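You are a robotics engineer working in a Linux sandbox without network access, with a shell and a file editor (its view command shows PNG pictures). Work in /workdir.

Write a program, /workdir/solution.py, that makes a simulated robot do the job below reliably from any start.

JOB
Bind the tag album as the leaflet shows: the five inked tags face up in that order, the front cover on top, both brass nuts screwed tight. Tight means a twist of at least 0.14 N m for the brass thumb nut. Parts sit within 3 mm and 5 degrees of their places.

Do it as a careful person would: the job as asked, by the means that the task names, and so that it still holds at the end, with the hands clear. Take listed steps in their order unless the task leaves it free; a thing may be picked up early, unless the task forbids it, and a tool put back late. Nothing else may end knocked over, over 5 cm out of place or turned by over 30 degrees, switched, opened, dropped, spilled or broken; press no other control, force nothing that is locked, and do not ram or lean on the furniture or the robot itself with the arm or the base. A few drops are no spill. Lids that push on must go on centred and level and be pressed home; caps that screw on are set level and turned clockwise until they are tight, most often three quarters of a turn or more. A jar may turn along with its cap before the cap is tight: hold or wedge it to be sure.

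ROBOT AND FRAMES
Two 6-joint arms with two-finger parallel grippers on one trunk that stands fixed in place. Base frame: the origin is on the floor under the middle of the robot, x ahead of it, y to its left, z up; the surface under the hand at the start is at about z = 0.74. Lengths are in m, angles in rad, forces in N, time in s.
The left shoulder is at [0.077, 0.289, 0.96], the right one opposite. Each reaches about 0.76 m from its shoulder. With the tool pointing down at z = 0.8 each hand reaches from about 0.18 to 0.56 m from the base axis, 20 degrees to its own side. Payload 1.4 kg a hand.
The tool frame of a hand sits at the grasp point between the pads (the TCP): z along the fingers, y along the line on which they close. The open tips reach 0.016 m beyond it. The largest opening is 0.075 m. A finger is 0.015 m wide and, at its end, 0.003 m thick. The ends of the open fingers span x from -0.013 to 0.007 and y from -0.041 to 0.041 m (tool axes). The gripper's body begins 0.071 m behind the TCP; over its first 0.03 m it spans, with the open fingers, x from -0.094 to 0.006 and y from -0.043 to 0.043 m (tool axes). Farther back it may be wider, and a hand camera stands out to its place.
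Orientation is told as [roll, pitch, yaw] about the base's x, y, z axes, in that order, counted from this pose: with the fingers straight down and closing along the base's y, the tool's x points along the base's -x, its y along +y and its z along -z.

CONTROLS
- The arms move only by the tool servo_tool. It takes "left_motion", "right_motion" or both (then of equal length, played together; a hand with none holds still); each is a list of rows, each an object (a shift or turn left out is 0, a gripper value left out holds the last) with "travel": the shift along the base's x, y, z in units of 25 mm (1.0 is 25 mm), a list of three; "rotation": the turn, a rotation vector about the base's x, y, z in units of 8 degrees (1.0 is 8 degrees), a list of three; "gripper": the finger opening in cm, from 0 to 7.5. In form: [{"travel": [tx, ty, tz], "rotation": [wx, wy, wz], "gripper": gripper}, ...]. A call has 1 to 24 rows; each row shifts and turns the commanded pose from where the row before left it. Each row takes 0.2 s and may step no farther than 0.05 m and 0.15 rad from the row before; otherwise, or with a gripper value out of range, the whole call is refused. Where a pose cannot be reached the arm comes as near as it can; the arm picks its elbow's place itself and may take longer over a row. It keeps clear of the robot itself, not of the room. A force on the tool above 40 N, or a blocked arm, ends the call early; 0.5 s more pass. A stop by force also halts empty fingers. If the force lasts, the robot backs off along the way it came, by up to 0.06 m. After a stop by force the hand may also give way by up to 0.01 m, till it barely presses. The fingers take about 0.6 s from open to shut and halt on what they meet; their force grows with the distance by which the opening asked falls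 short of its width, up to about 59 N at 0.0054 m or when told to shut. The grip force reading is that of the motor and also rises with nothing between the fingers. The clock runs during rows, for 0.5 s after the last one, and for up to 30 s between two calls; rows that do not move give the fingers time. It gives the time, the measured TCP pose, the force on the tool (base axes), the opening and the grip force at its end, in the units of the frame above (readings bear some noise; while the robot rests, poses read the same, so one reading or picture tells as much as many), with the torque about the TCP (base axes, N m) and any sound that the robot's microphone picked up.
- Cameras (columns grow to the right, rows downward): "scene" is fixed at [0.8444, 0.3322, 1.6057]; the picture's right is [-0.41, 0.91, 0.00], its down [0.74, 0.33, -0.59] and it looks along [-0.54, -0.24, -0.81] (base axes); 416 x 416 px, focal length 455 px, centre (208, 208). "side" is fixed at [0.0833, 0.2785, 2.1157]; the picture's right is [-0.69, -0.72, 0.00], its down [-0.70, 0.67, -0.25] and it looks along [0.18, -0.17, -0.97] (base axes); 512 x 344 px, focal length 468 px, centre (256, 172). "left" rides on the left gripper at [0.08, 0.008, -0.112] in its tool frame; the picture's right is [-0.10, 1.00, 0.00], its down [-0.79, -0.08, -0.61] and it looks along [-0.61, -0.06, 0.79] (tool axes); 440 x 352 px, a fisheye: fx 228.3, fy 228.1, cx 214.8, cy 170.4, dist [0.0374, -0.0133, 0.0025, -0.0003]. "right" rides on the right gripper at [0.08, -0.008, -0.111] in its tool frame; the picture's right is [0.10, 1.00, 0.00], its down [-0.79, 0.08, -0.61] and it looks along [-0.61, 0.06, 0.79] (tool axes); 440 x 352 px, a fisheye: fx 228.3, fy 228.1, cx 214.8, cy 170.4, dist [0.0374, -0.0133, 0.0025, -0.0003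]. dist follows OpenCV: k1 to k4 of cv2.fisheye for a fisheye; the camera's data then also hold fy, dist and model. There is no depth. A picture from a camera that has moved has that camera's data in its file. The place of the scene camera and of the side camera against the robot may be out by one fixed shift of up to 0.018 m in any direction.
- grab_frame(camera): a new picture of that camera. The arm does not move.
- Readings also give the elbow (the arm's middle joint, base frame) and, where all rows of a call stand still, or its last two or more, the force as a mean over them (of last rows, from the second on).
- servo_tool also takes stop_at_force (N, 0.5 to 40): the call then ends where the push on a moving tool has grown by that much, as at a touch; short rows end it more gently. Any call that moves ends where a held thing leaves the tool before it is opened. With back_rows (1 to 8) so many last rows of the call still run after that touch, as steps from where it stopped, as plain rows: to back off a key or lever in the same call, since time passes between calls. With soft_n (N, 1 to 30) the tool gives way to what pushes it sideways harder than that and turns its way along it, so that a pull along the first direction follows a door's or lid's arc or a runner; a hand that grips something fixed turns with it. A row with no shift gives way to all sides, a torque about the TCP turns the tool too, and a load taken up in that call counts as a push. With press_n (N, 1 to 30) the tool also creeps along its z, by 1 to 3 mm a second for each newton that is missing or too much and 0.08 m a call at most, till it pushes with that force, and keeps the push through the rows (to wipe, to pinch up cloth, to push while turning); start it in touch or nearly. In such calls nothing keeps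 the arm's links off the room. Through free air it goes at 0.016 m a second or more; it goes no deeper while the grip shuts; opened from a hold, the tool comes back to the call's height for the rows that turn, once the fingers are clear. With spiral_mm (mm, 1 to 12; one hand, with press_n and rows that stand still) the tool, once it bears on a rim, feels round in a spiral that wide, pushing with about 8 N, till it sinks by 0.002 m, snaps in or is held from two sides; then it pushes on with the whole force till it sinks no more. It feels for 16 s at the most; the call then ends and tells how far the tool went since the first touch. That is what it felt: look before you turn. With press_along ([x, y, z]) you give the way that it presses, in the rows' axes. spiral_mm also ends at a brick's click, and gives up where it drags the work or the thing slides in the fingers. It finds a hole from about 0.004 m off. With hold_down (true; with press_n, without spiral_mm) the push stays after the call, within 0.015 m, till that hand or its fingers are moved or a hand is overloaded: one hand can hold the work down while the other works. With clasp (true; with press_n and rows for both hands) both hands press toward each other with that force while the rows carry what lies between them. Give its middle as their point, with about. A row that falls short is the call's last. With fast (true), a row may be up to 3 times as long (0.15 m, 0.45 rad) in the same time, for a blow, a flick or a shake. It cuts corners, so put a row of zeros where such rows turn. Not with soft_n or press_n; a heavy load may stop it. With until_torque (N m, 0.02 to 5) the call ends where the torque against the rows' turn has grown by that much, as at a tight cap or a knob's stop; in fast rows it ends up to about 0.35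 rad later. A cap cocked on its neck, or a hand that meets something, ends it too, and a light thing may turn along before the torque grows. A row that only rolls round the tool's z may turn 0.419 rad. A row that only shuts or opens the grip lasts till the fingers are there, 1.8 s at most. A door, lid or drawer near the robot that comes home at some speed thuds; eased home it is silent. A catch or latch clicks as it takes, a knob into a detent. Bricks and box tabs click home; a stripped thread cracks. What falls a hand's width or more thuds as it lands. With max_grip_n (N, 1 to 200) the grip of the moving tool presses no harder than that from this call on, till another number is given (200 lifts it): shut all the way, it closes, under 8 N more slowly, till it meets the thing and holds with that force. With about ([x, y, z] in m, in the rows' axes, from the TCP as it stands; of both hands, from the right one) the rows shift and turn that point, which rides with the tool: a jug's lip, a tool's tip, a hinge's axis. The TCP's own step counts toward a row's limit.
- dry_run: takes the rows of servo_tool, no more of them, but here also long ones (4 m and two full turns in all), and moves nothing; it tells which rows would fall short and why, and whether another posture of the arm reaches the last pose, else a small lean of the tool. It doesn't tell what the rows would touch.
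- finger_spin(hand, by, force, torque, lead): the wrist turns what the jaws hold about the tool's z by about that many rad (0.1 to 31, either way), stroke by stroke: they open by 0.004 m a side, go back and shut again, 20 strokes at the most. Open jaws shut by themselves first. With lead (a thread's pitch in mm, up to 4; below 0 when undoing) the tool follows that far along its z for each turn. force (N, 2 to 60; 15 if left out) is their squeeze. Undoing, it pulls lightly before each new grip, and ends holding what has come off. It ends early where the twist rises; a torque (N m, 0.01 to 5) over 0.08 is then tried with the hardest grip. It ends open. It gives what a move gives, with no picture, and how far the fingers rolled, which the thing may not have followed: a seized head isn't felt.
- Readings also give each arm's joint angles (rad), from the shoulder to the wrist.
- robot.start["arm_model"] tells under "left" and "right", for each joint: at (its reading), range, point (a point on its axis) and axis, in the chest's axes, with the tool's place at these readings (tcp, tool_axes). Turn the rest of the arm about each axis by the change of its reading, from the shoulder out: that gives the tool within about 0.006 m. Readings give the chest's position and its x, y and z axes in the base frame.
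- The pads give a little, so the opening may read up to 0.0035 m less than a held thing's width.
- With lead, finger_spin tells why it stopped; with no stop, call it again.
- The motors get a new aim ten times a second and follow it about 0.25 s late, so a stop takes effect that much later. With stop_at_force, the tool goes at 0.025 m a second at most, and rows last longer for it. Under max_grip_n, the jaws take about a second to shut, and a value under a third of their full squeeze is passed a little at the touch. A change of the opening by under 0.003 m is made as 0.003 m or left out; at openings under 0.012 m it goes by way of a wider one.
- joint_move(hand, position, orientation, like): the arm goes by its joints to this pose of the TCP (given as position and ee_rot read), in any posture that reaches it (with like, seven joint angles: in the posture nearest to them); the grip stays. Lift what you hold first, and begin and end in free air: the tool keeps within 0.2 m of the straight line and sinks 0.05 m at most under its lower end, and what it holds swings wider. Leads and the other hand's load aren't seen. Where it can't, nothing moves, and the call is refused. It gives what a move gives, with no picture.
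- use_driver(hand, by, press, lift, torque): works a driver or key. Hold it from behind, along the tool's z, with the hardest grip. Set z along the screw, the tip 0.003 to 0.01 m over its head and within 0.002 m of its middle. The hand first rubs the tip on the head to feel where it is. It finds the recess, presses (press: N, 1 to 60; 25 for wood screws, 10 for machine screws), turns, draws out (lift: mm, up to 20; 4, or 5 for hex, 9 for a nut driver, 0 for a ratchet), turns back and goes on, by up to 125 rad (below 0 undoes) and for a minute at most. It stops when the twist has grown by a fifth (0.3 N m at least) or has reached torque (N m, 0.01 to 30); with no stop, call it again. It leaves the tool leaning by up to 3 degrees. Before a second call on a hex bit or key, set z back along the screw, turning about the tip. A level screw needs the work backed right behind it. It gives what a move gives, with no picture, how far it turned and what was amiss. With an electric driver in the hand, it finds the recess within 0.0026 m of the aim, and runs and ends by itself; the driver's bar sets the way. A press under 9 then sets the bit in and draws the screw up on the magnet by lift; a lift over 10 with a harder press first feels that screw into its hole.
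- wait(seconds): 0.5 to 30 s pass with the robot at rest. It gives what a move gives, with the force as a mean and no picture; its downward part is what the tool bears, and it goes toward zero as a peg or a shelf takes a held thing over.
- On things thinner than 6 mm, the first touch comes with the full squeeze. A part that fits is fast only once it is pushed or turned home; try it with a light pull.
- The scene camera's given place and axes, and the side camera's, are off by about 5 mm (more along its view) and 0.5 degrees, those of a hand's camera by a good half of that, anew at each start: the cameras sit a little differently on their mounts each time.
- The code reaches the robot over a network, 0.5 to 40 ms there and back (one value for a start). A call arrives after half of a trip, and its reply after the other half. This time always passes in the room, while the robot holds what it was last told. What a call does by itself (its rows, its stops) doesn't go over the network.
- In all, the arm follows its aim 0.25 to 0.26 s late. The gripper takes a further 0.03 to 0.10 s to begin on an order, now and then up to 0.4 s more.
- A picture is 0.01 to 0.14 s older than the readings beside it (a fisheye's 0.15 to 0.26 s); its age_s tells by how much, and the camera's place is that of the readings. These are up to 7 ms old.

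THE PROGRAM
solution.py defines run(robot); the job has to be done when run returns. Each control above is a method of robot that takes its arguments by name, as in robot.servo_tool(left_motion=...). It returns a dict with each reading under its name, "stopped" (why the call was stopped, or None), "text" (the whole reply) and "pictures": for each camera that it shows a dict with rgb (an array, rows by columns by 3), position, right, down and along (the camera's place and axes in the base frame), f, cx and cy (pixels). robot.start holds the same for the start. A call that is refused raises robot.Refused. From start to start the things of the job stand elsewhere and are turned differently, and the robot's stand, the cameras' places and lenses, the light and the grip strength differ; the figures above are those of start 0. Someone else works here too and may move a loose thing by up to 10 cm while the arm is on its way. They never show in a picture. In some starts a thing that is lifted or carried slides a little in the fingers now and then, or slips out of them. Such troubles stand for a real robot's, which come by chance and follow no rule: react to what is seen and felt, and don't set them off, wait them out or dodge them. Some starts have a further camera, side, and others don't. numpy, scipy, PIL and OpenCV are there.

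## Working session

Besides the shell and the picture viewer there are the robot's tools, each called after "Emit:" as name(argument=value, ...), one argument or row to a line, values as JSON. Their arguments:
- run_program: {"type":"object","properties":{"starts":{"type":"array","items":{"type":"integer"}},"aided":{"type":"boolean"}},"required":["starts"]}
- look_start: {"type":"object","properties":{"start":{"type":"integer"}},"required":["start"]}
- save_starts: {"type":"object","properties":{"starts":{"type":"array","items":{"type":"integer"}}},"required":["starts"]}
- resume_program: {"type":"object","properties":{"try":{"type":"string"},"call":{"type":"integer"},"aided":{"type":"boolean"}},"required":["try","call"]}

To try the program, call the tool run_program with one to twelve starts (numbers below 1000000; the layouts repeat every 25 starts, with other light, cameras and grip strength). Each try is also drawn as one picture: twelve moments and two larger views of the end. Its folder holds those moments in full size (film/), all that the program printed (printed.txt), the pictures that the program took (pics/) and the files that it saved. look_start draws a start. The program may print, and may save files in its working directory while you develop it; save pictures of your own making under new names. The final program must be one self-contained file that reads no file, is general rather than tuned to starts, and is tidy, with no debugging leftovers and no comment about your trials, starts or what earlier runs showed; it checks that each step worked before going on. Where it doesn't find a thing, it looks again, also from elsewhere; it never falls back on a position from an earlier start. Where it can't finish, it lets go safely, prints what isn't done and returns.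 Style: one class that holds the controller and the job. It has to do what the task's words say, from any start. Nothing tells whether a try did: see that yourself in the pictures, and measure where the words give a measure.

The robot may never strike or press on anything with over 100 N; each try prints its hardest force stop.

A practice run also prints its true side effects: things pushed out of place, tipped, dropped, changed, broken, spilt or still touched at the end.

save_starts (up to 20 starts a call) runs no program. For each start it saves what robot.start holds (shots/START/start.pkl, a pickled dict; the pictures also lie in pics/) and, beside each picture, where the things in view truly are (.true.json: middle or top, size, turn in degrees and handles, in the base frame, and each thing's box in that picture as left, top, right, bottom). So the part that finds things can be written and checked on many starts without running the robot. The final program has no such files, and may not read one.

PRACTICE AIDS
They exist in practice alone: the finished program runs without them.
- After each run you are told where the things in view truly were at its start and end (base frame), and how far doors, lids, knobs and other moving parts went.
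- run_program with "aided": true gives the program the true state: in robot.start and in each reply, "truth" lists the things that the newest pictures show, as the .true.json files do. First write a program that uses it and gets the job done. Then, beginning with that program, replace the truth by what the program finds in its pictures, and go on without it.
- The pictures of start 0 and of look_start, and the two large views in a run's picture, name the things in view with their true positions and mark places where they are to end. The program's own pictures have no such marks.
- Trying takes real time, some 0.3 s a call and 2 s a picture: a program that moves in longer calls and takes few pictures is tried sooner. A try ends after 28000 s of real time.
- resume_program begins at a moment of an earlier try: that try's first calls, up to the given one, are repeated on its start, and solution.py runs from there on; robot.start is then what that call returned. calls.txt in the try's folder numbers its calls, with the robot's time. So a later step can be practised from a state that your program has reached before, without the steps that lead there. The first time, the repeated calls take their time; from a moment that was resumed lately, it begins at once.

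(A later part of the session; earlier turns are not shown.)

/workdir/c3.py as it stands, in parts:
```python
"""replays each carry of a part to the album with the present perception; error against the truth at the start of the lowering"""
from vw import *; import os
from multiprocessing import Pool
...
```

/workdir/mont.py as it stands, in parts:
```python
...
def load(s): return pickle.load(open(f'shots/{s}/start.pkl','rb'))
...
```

View /workdir/v/a.png

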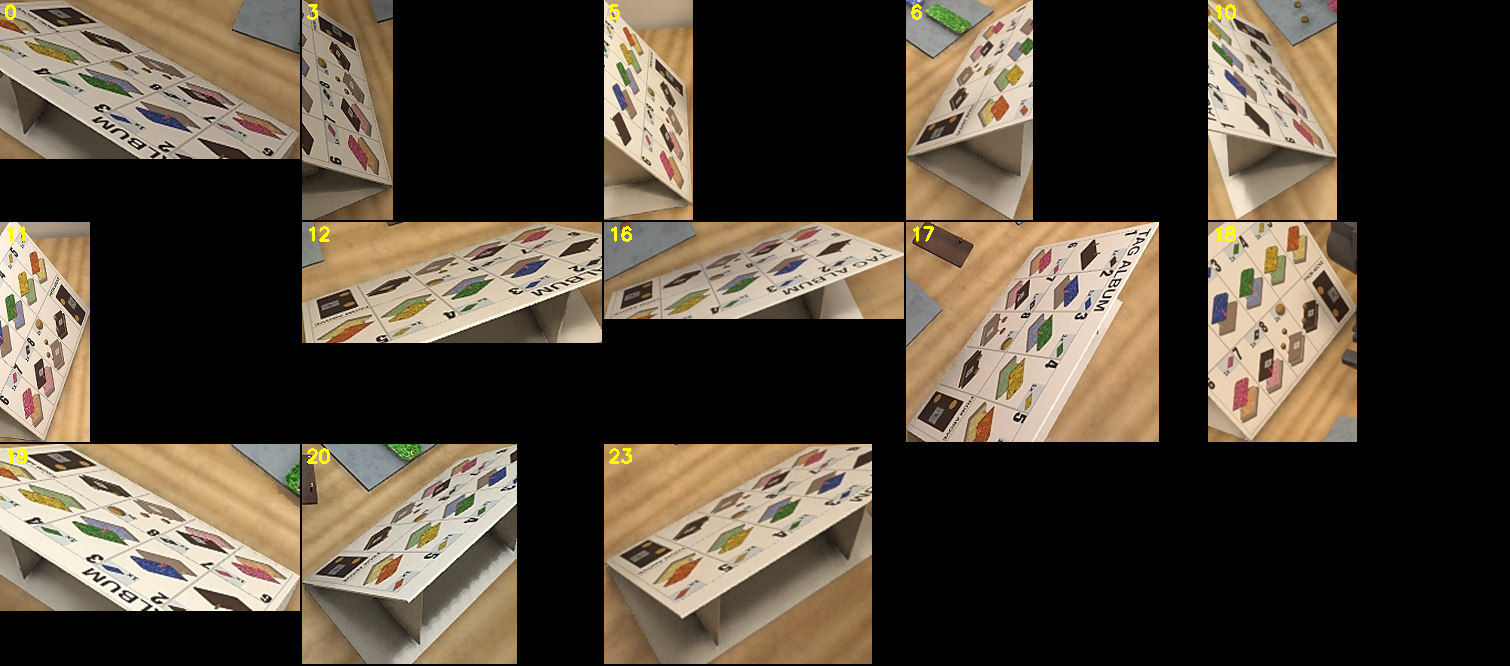

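```bash
cd /workdir; cat > ev.py <<'E'
"""true jumps of things that the hand was not near"""
from vw import *
for run in sorted(sum((glob.glob('runs/%s*'%a) for a in sys.argv[1:]),[])):
    try: L=pickle.load(open(run+'/log.pkl','rb'))
    except Exception: continue
    last={}; tcp=[]
    for i,(n,k,r,m) in enumerate(L):
        if 'left_position' in r: cur=np.array([r['left_position'],r['right_position']])
        tcp.append(cur)
        nuts=[t for t in r.get('truth',[]) if 'nut' in t['name']]
        for t in r.get('truth',[]):
            key=t['name']; c=np.array(t['centre'])
            if 'leaflet' in key: continue
            if 'nut' in key:
                if len(nuts)<2: continue
                c=np.mean([u['centre'] for u in nuts],0); key='nuts'
            if key in last:
                j,p,y=last[key]
                d=np.linalg.norm(c-p)
                if d>.005:
                    near=np.linalg.norm(np.array(tcp[j:i+1]).reshape(-1,3)-p,axis=1).min()
                    low=np.array(tcp[j:i+1])[...,2].min()
                    if near>.06 and low>.775 and p[2]<.775: print(run[5:],j,i,key,p,c.round(3).tolist(),y,t['yaw'],t['tilt'],'near %.2f'%near)
            last[key]=(i,c,t['yaw'])
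E
sed -i 's/^from vw import \*/from vw import *; np.set_printoptions(precision=3)/' ev.py; python ev.py 01 02 | head -60
```

```text
011_start5 0 1 album back [ 0.394 -0.055  0.755] [0.388, -0.054, 0.755] -101.0 -101.0 0 near 0.09
011_start5 0 1 blue album tag [0.348 0.189 0.757] [0.388, -0.054, 0.747] -79.0 -101.0 0 near 0.21
011_start5 0 1 green album tag [0.483 0.217 0.757] [0.388, -0.054, 0.749] -79.0 -101.0 0 near 0.25
011_start5 0 1 yellow album tag [0.365 0.105 0.757] [0.388, -0.054, 0.752] -79.0 -101.0 0 near 0.19
011_start5 0 1 orange album tag [0.331 0.274 0.757] [0.388, -0.054, 0.754] -79.0 -101.0 0 near 0.18
011_start5 0 1 pink album tag [ 0.37  -0.242  0.757] [0.388, -0.054, 0.756] -97.0 -101.0 0 near 0.20
011_start5 0 1 album front cover [ 0.36  -0.327  0.758] [0.387, -0.055, 0.76] -97.0 -101.0 0 near 0.28
011_start5 0 1 nuts [ 0.482 -0.288  0.754] [0.43, -0.19, 0.794] 160.0 101.0 1 near 0.26
011_start5 29 30 nuts [ 0.42  -0.173  0.764] [0.412, -0.184, 0.764] 160.0 22.0 0 near 0.16
011_start5 32 33 album back [ 0.373 -0.073  0.755] [0.361, -0.089, 0.755] -95.0 -84.0 0 near 0.07
011_start5 32 33 blue album tag [ 0.374 -0.072  0.747] [0.361, -0.088, 0.747] -95.0 -84.0 0 near 0.07
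011_start5 32 33 green album tag [ 0.374 -0.072  0.749] [0.361, -0.088, 0.749] -95.0 -84.0 0 near 0.07
011_start5 32 33 yellow album tag [ 0.374 -0.072  0.752] [0.361, -0.088, 0.752] -95.0 -84.0 0 near 0.07
011_start5 32 33 orange album tag [ 0.374 -0.072  0.754] [0.361, -0.088, 0.754] -95.0 -84.0 0 near 0.07
011_start5 32 33 pink album tag [ 0.374 -0.073  0.756] [0.361, -0.089, 0.756] -95.0 -84.0 0 near 0.07
011_start5 32 33 album front cover [ 0.374 -0.073  0.76 ] [0.361, -0.089, 0.76] -95.0 -84.0 0 near 0.07
011_start5 32 33 nuts [ 0.412 -0.183  0.764] [0.404, -0.195, 0.764] 160.0 30.0 0 near 0.17
012_start5 0 1 album back [ 0.394 -0.055  0.755] [0.387, -0.054, 0.755] -101.0 -100.0 0 near 0.28
012_start5 0 1 blue album tag [0.348 0.189 0.757] [0.387, -0.054, 0.747] -79.0 -100.0 0 near 0.21
012_start5 0 1 green album tag [0.483 0.217 0.757] [0.387, -0.054, 0.749] -79.0 -100.0 0 near 0.28
012_start5 0 1 yellow album tag [0.365 0.105 0.757] [0.387, -0.054, 0.752] -79.0 -100.0 0 near 0.21
012_start5 0 1 orange album tag [0.331 0.274 0.757] [0.387, -0.054, 0.754] -79.0 -100.0 0 near 0.25
012_start5 0 1 pink album tag [ 0.37  -0.242  0.757] [0.387, -0.054, 0.756] -97.0 -100.0 0 near 0.28
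012_start5 0 1 album front cover [ 0.36  -0.327  0.758] [0.387, -0.054, 0.76] -97.0 -100.0 0 near 0.31
012_start5 0 1 nuts [ 0.482 -0.288  0.754] [0.42, -0.173, 0.764] 160.0 100.0 0 near 0.35
012_start5 61 62 nuts [ 0.418 -0.172  0.764] [0.413, -0.173, 0.764] 160.0 -41.0 0 near 0.15
013_start5 0 1 blue album tag [0.348 0.189 0.757] [0.387, -0.054, 0.747] -79.0 -100.0 0 near 0.11
013_start5 0 1 green album tag [0.483 0.217 0.757] [0.387, -0.054, 0.749] -79.0 -100.0 0 near 0.18
013_start5 0 1 yellow album tag [0.365 0.105 0.757] [0.387, -0.054, 0.752] -79.0 -100.0 0 near 0.14
013_start5 0 1 orange album tag [0.331 0.274 0.757] [0.387, -0.054, 0.754] -79.0 -100.0 0 near 0.12
013_start5 0 1 pink album tag [ 0.37  -0.242  0.757] [0.387, -0.054, 0.756] -97.0 -100.0 0 near 0.21
013_start5 0 1 album front cover [ 0.36  -0.327  0.758] [0.387, -0.054, 0.76] -97.0 -100.0 0 near 0.30
013_start5 0 1 nuts [ 0.482 -0.288  0.754] [0.42, -0.173, 0.764] 160.0 100.0 0 near 0.29
014_start5 0 1 blue album tag [0.348 0.189 0.757] [0.387, -0.054, 0.747] -79.0 -100.0 0 near 0.12
014_start5 0 1 green album tag [0.483 0.217 0.757] [0.387, -0.054, 0.749] -79.0 -100.0 0 near 0.19
014_start5 0 1 yellow album tag [0.365 0.105 0.757] [0.387, -0.054, 0.752] -79.0 -100.0 0 near 0.14
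014_start5 0 1 orange album tag [0.331 0.274 0.757] [0.387, -0.054, 0.754] -79.0 -100.0 0 near 0.11
014_start5 0 1 pink album tag [ 0.37  -0.242  0.757] [0.387, -0.054, 0.756] -97.0 -100.0 0 near 0.21
014_start5 0 1 album front cover [ 0.36  -0.327  0.758] [0.387, -0.054, 0.76] -97.0 -100.0 0 near 0.30
014_start5 0 1 nuts [ 0.482 -0.288  0.754] [0.42, -0.173, 0.764] 160.0 100.0 0 near 0.29
014_start5 134 135 nuts [ 0.421 -0.171  0.762] [0.426, -0.168, 0.762] 160.0 -93.0 0 near 0.16
014_start5 164 165 nuts [ 0.426 -0.167  0.762] [0.432, -0.165, 0.762] 160.0 64.0 0 near 0.16
014_start5 184 185 blue album tag [ 0.405 -0.043  0.747] [0.396, -0.045, 0.747] -110.0 -107.0 0 near 0.06
014_start5 184 185 green album tag [ 0.405 -0.043  0.75 ] [0.396, -0.045, 0.75] -110.0 -107.0 0 near 0.06
014_start5 184 185 nuts [ 0.431 -0.165  0.762] [0.426, -0.166, 0.762] 160.0 -32.0 0 near 0.17
016_start5 0 1 blue album tag [0.348 0.189 0.757] [0.387, -0.054, 0.747] -79.0 -100.0 0 near 0.21
016_start5 0 1 green album tag [0.483 0.217 0.757] [0.387, -0.054, 0.749] -79.0 -100.0 0 near 0.28
016_start5 0 1 yellow album tag [0.365 0.105 0.757] [0.387, -0.054, 0.752] -79.0 -100.0 0 near 0.14
016_start5 0 1 orange album tag [0.331 0.274 0.757] [0.387, -0.054, 0.754] -79.0 -100.0 0 near 0.20
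016_start5 0 1 pink album tag [ 0.37  -0.242  0.757] [0.387, -0.054, 0.756] -97.0 -100.0 0 near 0.21
016_start5 0 1 album front cover [ 0.36  -0.327  0.758] [0.387, -0.054, 0.76] -97.0 -100.0 0 near 0.30
016_start5 0 1 nuts [ 0.482 -0.288  0.754] [0.42, -0.173, 0.764] 160.0 100.0 0 near 0.29
016_start5 186 187 blue album tag [ 0.384 -0.074  0.747] [0.386, -0.069, 0.747] -99.0 -102.0 0 near 0.06
016_start5 207 208 nuts [ 0.421 -0.179  0.762] [0.424, -0.174, 0.762] 160.0 -163.0 0 near 0.16
016_start5 214 215 nuts [ 0.419 -0.172  0.762] [0.425, -0.166, 0.766] 160.0 49.0 6 near 0.15
017_start5 0 1 album back [ 0.394 -0.055  0.755] [0.381, -0.058, 0.755] -101.0 -101.0 0 near 0.28
017_start5 0 1 blue album tag [0.348 0.189 0.757] [0.381, -0.058, 0.747] -79.0 -100.0 0 near 0.21
017_start5 0 1 green album tag [0.483 0.217 0.757] [0.381, -0.058, 0.75] -79.0 -100.0 0 near 0.28
017_start5 0 1 yellow album tag [0.365 0.105 0.757] [0.381, -0.058, 0.752] -79.0 -100.0 0 near 0.21
017_start5 0 1 orange album tag [0.331 0.274 0.757] [0.381, -0.058, 0.754] -79.0 -100.0 0 near 0.25Exception ignored on flushing sys.stdout:
BrokenPipeError: [Errno 32] Broken pipe
```

```bash
cd /workdir; cat runs/024_start1/notes.txt | grep -v "settle\| try \|signs" | awk 'NR>0' | cut -c1-150 | head -150
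```

```text
0 0s r == use left
1 3s l == survey right
14 33s r == survey left
25 56s l lost blue tag 0.3 10
25 56s l lost left board 0.35 26
27 60s l == add_leaf blue tag
29 63s l shift 1 0.15 -2.220446049250313e-16 [-0.  0.]
38 73s l grip album back 0.0032 52.2
55 97s l leaf grip 0 0.35 0.0064
64 109s l grip blue tag 0.0534 10.7
79 123s l lower 0 [ 2.1 -1.6  6.1  2.1 -1.3  6.9] 0.0
81 125s l lower 1 [ 0.2 -0.2  0.   0.2 -0.1  0.9] 0.6
83 127s l lower 2 [-0.9  0.9 -5.9 -0.9  0.5 -5.7] 0.8
87 131s l seated blue tag 0.98 [ -0.8  -0.1   0.2 -28.2  -5.8  -9.1]
87 131s l == add_leaf green tag
90 136s l leaf grip 0 0.45 0.0064
101 149s l grip green tag 0.0534 10.5
116 164s l lower 0 [ 1.8 -1.2  4.3  1.8 -1.5  4.6] 0.0
118 167s l lower 1 [-0.1  0.4 -0.6 -0.1 -0.7 -1.2] 0.0
120 169s l lower 2 [-0.5  0.7 -2.  -0.5 -0.4 -3.1] 0.2
122 171s l lower 3 [-0.6  0.7 -6.4 -0.6  0.3 -8.1] 0.3
126 174s l seated green tag 0.98 [-0.4  0.1 -0.1  8.4  1.4 13.1]
126 174s l == add_leaf yellow tag
129 179s l leaf grip 0 0.35 0.0057
138 190s l grip yellow tag 0.0536 10.4
159 209s l lower 0 [ 1.4 -1.   4.4  1.4 -1.   5.4] 0.0
161 211s l lower 1 [-1.   0.6 -1.2 -1.   0.6 -1. ] 0.2
163 213s l lower 2 [-0.6  0.4 -1.8 -0.6  0.4 -1.5] 0.2
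165 215s l lower 3 [-0.4  1.3 -7.5 -0.4  0.2 -7.7] 0.3
169 219s l seated yellow tag 0.88 [ -0.3  -0.    0.6 -38.2 -14.6 -11.8]
169 219s l == add_leaf orange tag
172 225s l leaf grip 0 0.35 0.0064
179 235s l grip orange tag 0.0536 5.1
198 253s l lower 0 [ 2.  -1.8  6.4  2.  -1.1  6.6] 0.0
200 255s l lower 1 [-0.5  0.1 -1.  -0.5  0.7 -1.7] 0.1
202 257s l lower 2 [-0.9  0.1 -3.2 -0.9  0.8 -2.9] 0.7
204 259s l lower 3 [-0.8  0.1 -4.2 -0.8  0.7 -3.1] 1.1
206 261s l lower 4 [-0.7  0.2 -4.4 -0.7  0.8 -3.3] 1.4
208 263s l lower 5 [-0.5  0.3 -4.7 -0.5  0.9 -3.5] 2.4
210 265s l lower 6 [-0.3  0.4 -4.9 -0.3  1.1 -3.8] 2.5
216 272s l seated orange tag 1.0 [  0.8  -1.1  -1.  -17.1 -11.3  -9.7]
216 272s l == add_leaf pink tag
222 287s r leaf grip 0 0.35 0.0064
229 298s r grip pink tag 0.0534 10.6
246 313s r lower 0 [1.2 1.3 5.5 1.2 1.3 5.5] 0.0
248 315s r lower 1 [-0.7 -0.6 -1.3 -0.7 -0.6 -2.2] 0.1
250 317s r lower 2 [-1.4 -1.4 -5.  -1.4 -1.4 -5.4] 0.5
252 319s r lower 3 [-1.3 -1.3 -5.  -1.3 -1.5 -5.4] 0.5
254 321s r lower 4 [-1.3 -1.3 -5.1 -1.3 -1.5 -5.4] 0.5
256 323s r lower 5 [-1.3 -1.3 -5.  -1.3 -1.5 -5.3] 0.6
258 325s r lower 6 [-1.2 -1.1 -5.3 -1.2 -1.4 -5.5] 0.6
262 328s r seated pink tag 1.0 [ -1.8  -0.7   3.1 333.3  -9.4  -1.3]
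262 328s r MISHAP the pink tag does not lie flat on the album
268 342s l leaf grip 0 0.35 0.0049
277 354s l grip pink tag 0.0534 10.8
299 380s l lower 0 [ 1.8 -0.9  4.2  1.8 -1.2  4.9] 0.0
301 382s l lower 1 [-0.4  0.9 -2.2 -0.4  0.5 -2.4] 0.1
303 384s l lower 2 [-0.4  1.  -2.4 -0.4  0.6 -2.5] 0.1
305 386s l lower 3 [-0.4  1.  -2.3 -0.4  0.6 -2.4] 0.1
307 388s l lower 4 [-0.3  1.1 -4.1 -0.3  0.6 -2.5] 0.9
309 390s l lower 5 [-0.3  1.1 -4.  -0.3  0.5 -2.4] 0.9
311 392s l lower 6 [-0.3  1.  -3.9 -0.4  0.4 -2.2] 0.9
314 397s l MISHAP the pink tag does not go onto the posts
326 411s l lower 0 [ 1.9 -1.5  4.3  1.9 -1.9  5.4] 0.0
328 414s l lower 1 [-0.3 -0.3 -1.3 -0.3 -0.8 -1. ] 0.0
330 416s l lower 2 [-1.   0.9 -5.5 -1.1 -0.3 -5.7] 0.0
334 419s l seated pink tag 1.0 [ -1.3   0.1   1.2 -28.7 -22.1 -12.5]
334 419s l == add_leaf front cover
339 433s r leaf grip 0 0.35 0.0088
346 443s r grip front cover 0.0577 8.2
371 466s r lower 0 [0.8 1.9 4.8 0.8 0.7 4.4] 0.0
373 468s r lower 1 [ 0.2 -0.7 -3.5  0.2 -1.7 -4.5] 0.2
375 470s r lower 2 [ 0.5 -1.1 -5.   0.5 -2.3 -6.1] 0.2
377 472s r lower 3 [ 0.4 -1.2 -5.4  0.3 -2.4 -6.4] 0.2
381 476s r seated front cover 1.0 [  0.2   0.1  -1.6 -11.9  -0.9  -1.7]
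381 476s r == screw first nut
383 480s r nut grip 0.45
392 489s r grip first nut 0.0191 24.6
405 502s r lower 0 [1.9 1.4 5.5] 0.0
407 504s r lower 1 [-1.  -0.8 -2.4] 0.3
409 506s r lower 2 [-1.  -0.9 -2.3] 0.4
411 508s r lower 3 [-0.7 -0.6 -2.9] 0.2
413 510s r lower 4 [-0.6 -0.6 -2.9] 0.2
415 511s r lower 5 [-0.7 -0.7 -2.8] 0.2
417 513s r lower 6 [-0.9 -1.1 -2.5] 0.4
421 517s r nut seen 24 0.8333333333333334 [-34.3  18.   33. ]
434 543s l grip first nut 0.0186 51.7
436 548s l turn 1.59 0.05 0.05 along 0.01 [4.0, -1.9, 9.4] 0.0186
438 553s l turn 3.19 0.062 0.056 along 0.01 [2.6, -2.6, 9.5] 0.0183
441 556s l nut seen 24 0.7083333333333334 [-34.3  18.8  32.6]
441 556s l == screw first nut
447 569s l grip first nut 0.0183 52.0
449 575s l turn 4.79 0.06 0.06 along 0.0 [3.2, -1.5, 10.6] 0.0183
451 580s l turn 6.38 0.042 0.055 along 0.02 [1.9, -2.6, 9.5] 0.0183
454 583s l nut seen 24 0.875 [-34.2  17.9  31.1]
454 583s l == screw first nut
458 594s l grip first nut 0.0183 52.3
460 600s l turn 7.99 0.07 0.06 along -0.01 [3.6, -1.4, 10.2] 0.0183
462 605s l turn 9.58 0.062 0.061 along 0.0 [2.0, -1.9, 10.1] 0.0183
465 608s l nut seen 24 1.0 [-34.2  17.8  30.5]
465 608s l == screw first nut
473 623s l grip first nut 0.0186 51.9
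475 628s l turn 11.19 0.08 0.062 along -0.01 [3.1, -2.5, 9.7] 0.0183
477 633s l turn 12.77 0.022 0.061 along 0.0 [2.9, -2.1, 10.3] 0.0183
480 636s l nut seen 24 0.9583333333333334 [-34.2  17.8  30.2]
480 636s l == screw first nut
484 648s l grip first nut 0.0186 52.2
486 653s l turn 14.38 0.06 0.06 along -0.01 [2.5, -1.6, 10.8] 0.0183
488 658s l turn 15.97 0.032 0.06 along 0.01 [2.5, -3.5, 10.1] 0.0183
491 661s l nut seen 24 0.9583333333333334 [-34.1  17.7  29.9]
491 661s l == screw first nut
497 674s l grip first nut 0.0186 52.1
499 680s l turn 17.57 0.09 0.06 along -0.01 [4.0, -1.8, 10.1] 0.0186
501 685s l turn 19.16 0.092 0.061 along 0.01 [2.2, -2.0, 10.3] 0.0183
504 688s l nut seen 24 0.875 [-34.1  17.6  29.1]
504 688s l == screw first nut
510 701s l grip first nut 0.0186 51.7
512 706s l turn 20.76 0.08 0.062 along -0.01 [3.6, -3.1, 10.8] 0.0186
514 712s l turn 22.35 0.082 0.062 along 0.01 [2.2, -1.8, 10.0] 0.0183
517 714s l nut seen 24 0.9166666666666666 [-34.1  17.8  28.9]
517 714s l == screw first nut
523 728s l grip first nut 0.0186 52.5
525 733s l turn 23.95 0.1 0.062 along 0.0 [3.5, -2.7, 10.5] 0.0186
527 739s l turn 25.53 0.082 0.066 along 0.02 [2.2, -2.9, 10.8] 0.0183
530 741s l nut seen 24 0.9166666666666666 [-34.3  17.9  28.4]
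530 741s l == screw first nut
536 754s l grip first nut 0.0186 52.1
538 760s l turn 27.13 0.099 0.07 along 0.0 [3.9, -3.9, 10.4] 0.0183
540 765s l turn 28.71 0.092 0.075 along 0.02 [1.4, -2.9, 10.0] 0.0183
543 768s l nut seen 24 0.875 [-34.3  17.8  27.9]
543 768s l == screw first nut
549 782s l grip first nut 0.0186 52.5
551 787s l turn 30.31 0.06 0.07 along 0.0 [3.1, -2.7, 10.7] 0.0183
553 792s l turn 31.9 0.041 0.066 along 0.02 [1.6, -1.1, 10.0] 0.0183
556 795s l nut seen 24 0.875 [-34.2  17.8  28. ]
556 795s l == screw first nut
562 808s l grip first nut 0.0186 51.9
564 811s l turn 32.41 0.041 0.062 along -0.01 [-2.3, 1.5, 14.0] 0.0183
566 814s l turn 32.91 0.019 0.062 along -0.01 [3.0, -2.5, 11.2] 0.0183
568 816s l turn 33.41 0.08 0.062 along -0.01 [2.0, -1.1, 9.6] 0.0183
570 818s l turn 33.9 0.051 0.062 along 0.0 [3.6, -2.1, 12.1] 0.0183
572 821s l turn 34.4 0.092 0.062 along -0.0 [3.7, 0.0, 9.9] 0.0183
574 824s l turn 34.9 0.072 0.066 along -0.0 [3.6, -1.1, 10.9] 0.0183
576 826s l turn 35.1 0.07 0.07 along 0.0 [0.8, 0.6, 9.3] 0.0183
579 828s l nut seen 24 0.9166666666666666 [-34.2  17.8  27.1]
579 828s l == screw first nut
589 845s l grip first nut 0.0183 51.8
591 848s l turn 35.61 0.06 0.066 along -0.01 [1.2, -0.8, 20.0] 0.0183
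593 850s l turn 36.11 0.089 0.07 along -0.01 [3.2, -2.8, 12.3] 0.0183
595 853s l turn 36.6 0.09 0.07 along -0.0 [3.2, -2.8, 12.0] 0.0183
```

```bash
cd /workdir; python ev.py 019 02 2>/dev/null | awk '$2!=0' | cut -c1-170 | head -60; grep -v "settle\| try \|signs" runs/024_start1/notes.txt | tail -n +150 | cut -c1-130 | grep -n "" | sed -n '1,22p;75,120p'
```

```text
019_start5 51 52 album cover board [ 0.421 -0.337  0.748] [0.418, -0.346, 0.748] -97.0 -96.0 0 near 0.20
019_start5 53 54 nuts [ 0.433 -0.232  0.762] [0.43, -0.239, 0.762] 161.0 43.0 0 near 0.10
019_start5 53 54 album cover board [ 0.418 -0.346  0.748] [0.411, -0.359, 0.748] -96.0 -95.0 0 near 0.21
019_start5 55 56 album cover board [ 0.411 -0.359  0.748] [0.407, -0.367, 0.748] -95.0 -94.0 0 near 0.22
020_start5 29 30 nuts [ 0.417 -0.174  0.762] [0.423, -0.166, 0.776] 160.0 99.0 4 near 0.15
020_start5 60 61 nuts [ 0.422 -0.165  0.762] [0.416, -0.176, 0.762] 160.0 108.0 0 near 0.17
023_start13 332 333 blue album tag [ 0.356 -0.028  0.753] [0.356, -0.027, 0.748] -85.0 -85.0 1 near 0.06
023_start13 332 333 green album tag [ 0.356 -0.028  0.755] [0.356, -0.027, 0.75] -85.0 -85.0 1 near 0.06
023_start13 838 839 album back [ 0.322 -0.053  0.757] [0.362, -0.024, 0.761] -92.0 -88.0 0 near 0.06
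023_start13 838 839 blue album tag [ 0.322 -0.053  0.749] [0.363, -0.024, 0.752] -92.0 -88.0 0 near 0.07
023_start13 838 839 green album tag [ 0.322 -0.053  0.752] [0.363, -0.024, 0.755] -92.0 -88.0 0 near 0.06
023_start13 838 839 yellow album tag [ 0.322 -0.053  0.754] [0.363, -0.024, 0.757] -92.0 -88.0 0 near 0.06
023_start13 838 839 orange album tag [ 0.322 -0.053  0.756] [0.363, -0.024, 0.76] -92.0 -88.0 0 near 0.06
023_start13 840 841 blue album tag [ 0.363 -0.024  0.752] [0.364, -0.024, 0.747] -88.0 -88.0 0 near 0.06
023_start13 840 841 green album tag [ 0.363 -0.024  0.755] [0.364, -0.024, 0.75] -88.0 -88.0 0 near 0.06
023_start13 840 841 yellow album tag [ 0.363 -0.024  0.757] [0.364, -0.024, 0.752] -88.0 -88.0 0 near 0.06
023_start7 293 294 nuts [ 0.511 -0.191  0.772] [0.512, -0.188, 0.767] 93.0 125.0 4 near 0.19
023_start7 297 298 nuts [ 0.513 -0.189  0.769] [0.511, -0.19, 0.764] 93.0 126.0 2 near 0.18
023_start7 404 405 nuts [ 0.499 -0.195  0.764] [0.515, -0.193, 0.764] 93.0 -174.0 1 near 0.17
024_start0 248 249 blue album tag [0.217 0.063 0.762] [0.215, 0.061, 0.741] -42.0 -40.0 0 near 0.09
024_start0 642 643 nuts [ 0.389 -0.128  0.772] [0.39, -0.128, 0.766] 79.0 -175.0 1 near 0.14
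024_start0 660 661 nuts [ 0.389 -0.128  0.764] [0.386, -0.13, 0.77] 79.0 -174.0 4 near 0.14
024_start0 661 662 nuts [ 0.386 -0.13   0.77 ] [0.386, -0.13, 0.781] 79.0 -174.0 4 near 0.14
024_start0 749 750 album back [ 0.51  -0.221  0.763] [0.511, -0.215, 0.763] -122.0 -130.0 0 near 0.06
024_start0 749 750 green album tag [ 0.51  -0.222  0.755] [0.511, -0.215, 0.755] -122.0 -130.0 0 near 0.07
024_start0 749 750 yellow album tag [ 0.51  -0.222  0.757] [0.511, -0.215, 0.757] -122.0 -130.0 0 near 0.06
024_start0 749 750 orange album tag [ 0.511 -0.221  0.76 ] [0.512, -0.214, 0.76] -122.0 -130.0 0 near 0.07
024_start0 749 750 pink album tag [ 0.511 -0.221  0.762] [0.512, -0.214, 0.762] -122.0 -130.0 0 near 0.06
024_start0 749 750 album front cover [ 0.51  -0.222  0.769] [0.512, -0.214, 0.766] -122.0 -130.0 0 near 0.06
024_start1 638 639 nuts [ 0.489 -0.012  0.762] [0.5, -0.009, 0.762] 94.0 101.0 0 near 0.13
1:595 853s l turn 36.6 0.09 0.07 along -0.0 [3.2, -2.8, 12.0] 0.0183
2:597 855s l turn 37.1 0.06 0.07 along 0.0 [1.0, -1.9, 12.3] 0.0183
3:599 858s l turn 37.59 0.112 0.07 along 0.01 [2.9, -1.3, 11.1] 0.0183
4:601 860s l turn 38.09 0.171 0.07 along 0.01 [2.3, -0.6, 11.5] 0.0183
5:603 862s l turn 38.29 0.171 0.071 along 0.01 [1.6, 0.2, 9.4] 0.0183
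6:606 865s l nut seen 24 0.9583333333333334 [-34.2  17.9  26.9]
7:606 865s l == screw first nut
8:612 878s l grip first nut 0.0186 52.1
9:614 880s l turn 38.49 0.168 0.072 along 0.0 [3.1, -3.6, 10.4] 0.0183
10:616 882s l turn 38.69 0.271 0.076 along -0.0 [-2.7, 1.1, 16.0] 0.0183
11:618 884s l turn 38.76 0.219 0.08 along 0.12 [1.9, -2.9, 10.1] 0.0183
12:621 887s l nut seen 24 0.75 [-34.5  18.   27.8]
13:621 887s l == screw first nut
14:624 893s l shift 1 0.15 -2.220446049250313e-16 [-0.  0.]
15:635 905s l grip album back 0.0188 52.2
16:657 928s l grip first nut 0.0188 52.0
17:659 930s l turn 38.94 0.301 0.08 along 0.02 [-2.7, 2.1, 15.2] 0.0188
18:661 932s l turn 39.14 0.189 0.08 along 0.02 [3.3, -1.7, 10.4] 0.0183
19:663 934s l turn 39.35 0.36 0.08 along 0.01 [-1.8, 1.1, 14.0] 0.0183
20:666 936s l nut seen 24 0.5 [-34.2  18.   27.4]
21:666 936s l == screw second nut
22:674 955s r nut grip 0.55
75:866 1220s l == screw second nut
76:872 1234s l grip second nut 0.0188 51.7
77:874 1240s l turn 14.38 0.09 0.08 along -0.0 [6.5, -1.5, 9.4] 0.0188
78:876 1245s l turn 15.97 0.062 0.076 along 0.01 [3.3, -2.7, 10.6] 0.0186
79:879 1248s l nut seen 24 0.9583333333333334 [29.7 17.9 31.2]
80:879 1248s l == screw second nut
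81:885 1262s l grip second nut 0.0186 52.2
82:887 1267s l turn 17.58 0.05 0.072 along -0.0 [5.1, -1.6, 10.0] 0.0186
83:889 1273s l turn 19.17 0.063 0.067 along 0.0 [3.7, -3.0, 9.0] 0.0183
84:892 1276s l nut seen 24 0.9583333333333334 [29.9 17.7 30.5]
85:892 1276s l == screw second nut
86:898 1289s l grip second nut 0.0183 51.7
87:900 1295s l turn 20.78 0.09 0.072 along -0.01 [3.6, -1.5, 10.7] 0.0183
88:902 1300s l turn 22.37 0.072 0.072 along 0.0 [3.5, -3.5, 11.3] 0.0183
89:905 1303s l nut seen 24 0.9166666666666666 [29.9 17.8 30.1]
90:905 1303s l == screw second nut
91:913 1319s l grip second nut 0.0183 52.5
92:915 1324s l turn 23.97 0.07 0.072 along -0.01 [4.3, -1.6, 9.1] 0.0183
93:917 1330s l turn 25.56 0.081 0.072 along 0.0 [1.7, -1.7, 9.5] 0.0183
94:920 1332s l nut seen 24 0.9583333333333334 [29.9 17.9 30. ]
95:920 1332s l == screw second nut
96:926 1346s l grip second nut 0.0183 52.4
97:928 1352s l turn 27.17 0.07 0.072 along -0.01 [4.5, -1.2, 9.0] 0.0183
98:930 1357s l turn 28.76 0.072 0.072 along 0.01 [2.2, -3.5, 9.0] 0.0183
99:933 1360s l nut seen 24 1.0 [29.8 17.7 29.3]
100:933 1360s l == screw second nut
101:939 1374s l grip second nut 0.0183 52.3
102:941 1380s l turn 30.37 0.09 0.072 along -0.01 [6.0, -1.4, 10.3] 0.0183
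103:943 1385s l turn 31.96 0.062 0.072 along -0.0 [2.2, -2.4, 10.2] 0.0183
104:946 1388s l nut seen 24 0.9166666666666666 [29.8 17.7 29.1]
105:946 1388s l == screw second nut
106:954 1404s l grip second nut 0.0183 51.7
107:956 1407s l turn 32.47 0.069 0.072 along -0.01 [3.6, -1.2, 9.0] 0.0183
108:958 1409s l turn 32.97 0.041 0.071 along -0.01 [-4.2, 2.8, 16.2] 0.0186
109:960 1412s l turn 33.47 0.07 0.07 along -0.01 [2.2, -2.1, 10.6] 0.0183
110:962 1414s l turn 33.96 0.081 0.071 along -0.0 [3.3, -2.5, 11.7] 0.0183
111:964 1417s l turn 34.46 0.093 0.072 along -0.01 [5.0, -2.0, 10.7] 0.0183
112:966 1420s l turn 34.96 0.082 0.072 along -0.0 [2.8, -2.5, 9.0] 0.0183
113:968 1422s l turn 35.16 0.032 0.072 along -0.01 [3.0, -2.0, 10.9] 0.0183
114:971 1424s l nut seen 24 0.9166666666666666 [29.8 17.9 28.1]
115:971 1424s l == screw second nut
116:977 1438s l grip second nut 0.0183 52.1
117:979 1441s l turn 35.67 0.059 0.071 along -0.01 [4.5, -1.4, 9.8] 0.0183
118:981 1444s l turn 36.17 0.071 0.071 along -0.01 [-3.0, 2.4, 15.4] 0.0186
119:983 1446s l turn 36.67 0.04 0.07 along -0.01 [2.0, -1.1, 9.0] 0.0183
120:985 1449s l turn 37.16 0.081 0.071 along -0.0 [3.7, -2.0, 10.9] 0.0183
```

```bash
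cd /workdir; python ev.py 021 022 023 024 2>/dev/null | awk '$2==0' | cut -c1-170 | head -20; ls runs/024_start1; cat runs/024_start1/printed.txt; head -5 runs/024_start1/calls.txt; cat exp17.py | head -40
```

```text
calls.txt
film
film.png
log.pkl
notes.txt
pics
printed.txt
solution.py
Mishap: the pink tag does not lie flat on the album.
Mishap: the pink tag does not go onto the posts.
Mishap: the second nut does not go onto the posts.
Mishap: the second nut does not go onto the posts.
Mishap: the second nut does not go onto the posts.
The album is bound and both nuts are tight.
calls 1038 pictures 457 cpu 65
1 3.2 s servo_tool
2 6.9 s servo_tool
3 9.9 s servo_tool
4 9.9 s grab_frame
5 16.4 s servo_tool

def sight_pose(b,hand,point,distance):
    arm=b.arms[hand]; x,y=np.array(point[:2])-arm.points[0,:2]
    sight=arm.mount[:3,3]+distance*np.array([-np.sin(.35),0,np.cos(.35)])
    for lean in (.1,.2,.3,.4,.5,.6):
        axes=tool_axes(np.arctan2(y,x),lean); goal=pose(point-axes@sight,axes)
        if b.solve(hand,goal) is not None: return goal
def run(robot):
    p=_Proxy(robot); b=Dev(p)
    try:
        def park(h,sg): b.move(h,pose((.24,.45*sg,.93),tool_axes(.6*sg,.1)),.14)
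        park('right',-1)
        for h,sg in (('left',1),('right',-1)):
            for x,y in ((.42,.33),(.42,.18),(.40,.02),(.53,.05),(.55,.22),(.53,.36)):
                g=sight_pose(b,h,np.array([x,y*sg,TABLE]),.3)
                if g is None: print('no pose',x,y); continue
                b.move(h,g,.14); b.look(h)
            park(h,sg)
    finally: p.save()
```

```bash
cd /workdir; export OMP_NUM_THREADS=1; time python c3.py 023,024 "pass" "
for n,v in zip(S.LEAVES,(.35,.05,.15,.35,.3,.2)): S.SHAPES[n].bleed=v" "
for n,v in zip(S.LEAVES,(.4,.15,.2,.35,.35,.2)): S.SHAPES[n].bleed=v" 2>&1 | grep -v "far.*nut"
```

```text
## pass
blue tag     13 lost 0 mean [ 0.06 -0.09 -0.26  0.17] sd [0.32 0.38 0.44 0.4 ]
green tag    8 lost 0 mean [ 0.24  0.37 -1.79  0.99] sd [0.55 0.56 0.35 0.5 ]
yellow tag   10 lost 0 mean [-0.06  0.2  -0.73  0.25] sd [0.38 0.58 1.09 0.63]
orange tag   9 lost 0 mean [ 0.39  0.3  -1.05  0.83] sd [0.42 0.21 0.52 0.55]
pink tag     9 lost 0 mean [ 0.02  0.61 -0.69  0.31] sd [0.48 0.54 0.88 0.48]
front cover  14 lost 1 mean [ 0.08  0.25 -0.53  0.31] sd [0.77 0.33 0.71 0.99]
nut          4 lost 0 mean [-0.3  -0.39 -0.24 -0.2 ] sd [3.58 1.56 1.38 4.14]
  far 023_start13 1006 front cover [ 1.42 -0.51 -1.44  2.03] {'front cover': (45, 52), 'right board': (29, 29), 'album back': (5, 8), 'pink tag': (10, 10)}
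  far 024_start0 609 front cover [nan nan nan nan] {}
## 
for n,v in zip(S.LEAVES,(.35,.05,.15,.35,.3,.2)): S.SHAPES[n].bleed=v
blue tag     13 lost 0 mean [ 0.56  0.34 -0.92  0.94] sd [0.31 0.37 0.46 0.38]
green tag    8 lost 0 mean [-0.03  0.17 -1.02  0.39] sd [0.47 0.54 0.32 0.41]
yellow tag   10 lost 0 mean [ 0.1   0.36 -0.88  0.47] sd [0.36 0.6  1.08 0.61]
orange tag   9 lost 0 mean [ 0.84  0.61 -1.38  1.42] sd [0.44 0.24 0.64 0.62]
pink tag     9 lost 0 mean [ 0.24  0.65 -0.43  0.42] sd [0.52 0.54 0.84 0.49]
front cover  14 lost 0 mean [ 0.08  0.16 -0.    0.08] sd [0.83 0.33 0.92 1.13]
nut          4 lost 0 mean [-0.48 -0.42  0.08 -0.52] sd [3.48 1.6  1.27 3.98]
  far 023_start13 418 orange tag [ 1.27  0.73 -2.15  2.17] {'orange tag': (34, 34), 'left board': (38, 38), 'album back': (8, 8), 'yellow tag': (12, 12)}
  far 023_start13 640 orange tag [ 1.11  0.49 -2.13  2.  ] {'orange tag': (34, 34), 'left board': (23, 26), 'album back': (8, 8), 'yellow tag': (12, 12)}
## 
for n,v in zip(S.LEAVES,(.4,.15,.2,.35,.35,.2)): S.SHAPES[n].bleed=v
blue tag     13 lost 0 mean [ 0.63  0.41 -1.01  1.05] sd [0.31 0.36 0.46 0.37]
green tag    8 lost 0 mean [ 0.08  0.24 -1.07  0.53] sd [0.49 0.55 0.31 0.44]
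yellow tag   10 lost 0 mean [ 0.14  0.33 -0.74  0.45] sd [0.37 0.59 1.08 0.62]
orange tag   9 lost 0 mean [ 0.82  0.57 -1.26  1.35] sd [0.44 0.25 0.64 0.62]
pink tag     9 lost 0 mean [ 0.31  0.71 -0.53  0.53] sd [0.51 0.54 0.85 0.5 ]
front cover  14 lost 0 mean [-0.02  0.15  0.19 -0.1 ] sd [0.76 0.34 0.91 1.06]
nut          4 lost 0 mean [-0.48 -0.42  0.08 -0.52] sd [3.48 1.6  1.27 3.98]
  far 023_start13 418 orange tag [ 1.24  0.71 -2.07  2.11] {'orange tag': (34, 34), 'left board': (38, 38), 'album back': (8, 8), 'yellow tag': (12, 12)}
  far 024_start0 369 pink tag [1.22 1.99 1.58 0.56] {'pink tag': (34, 34), 'right board': (29, 30), 'album back': (1, 8), 'orange tag': (12, 12)}
real	1m39.964s
user	3m8.390s
sys	0m2.311s
```

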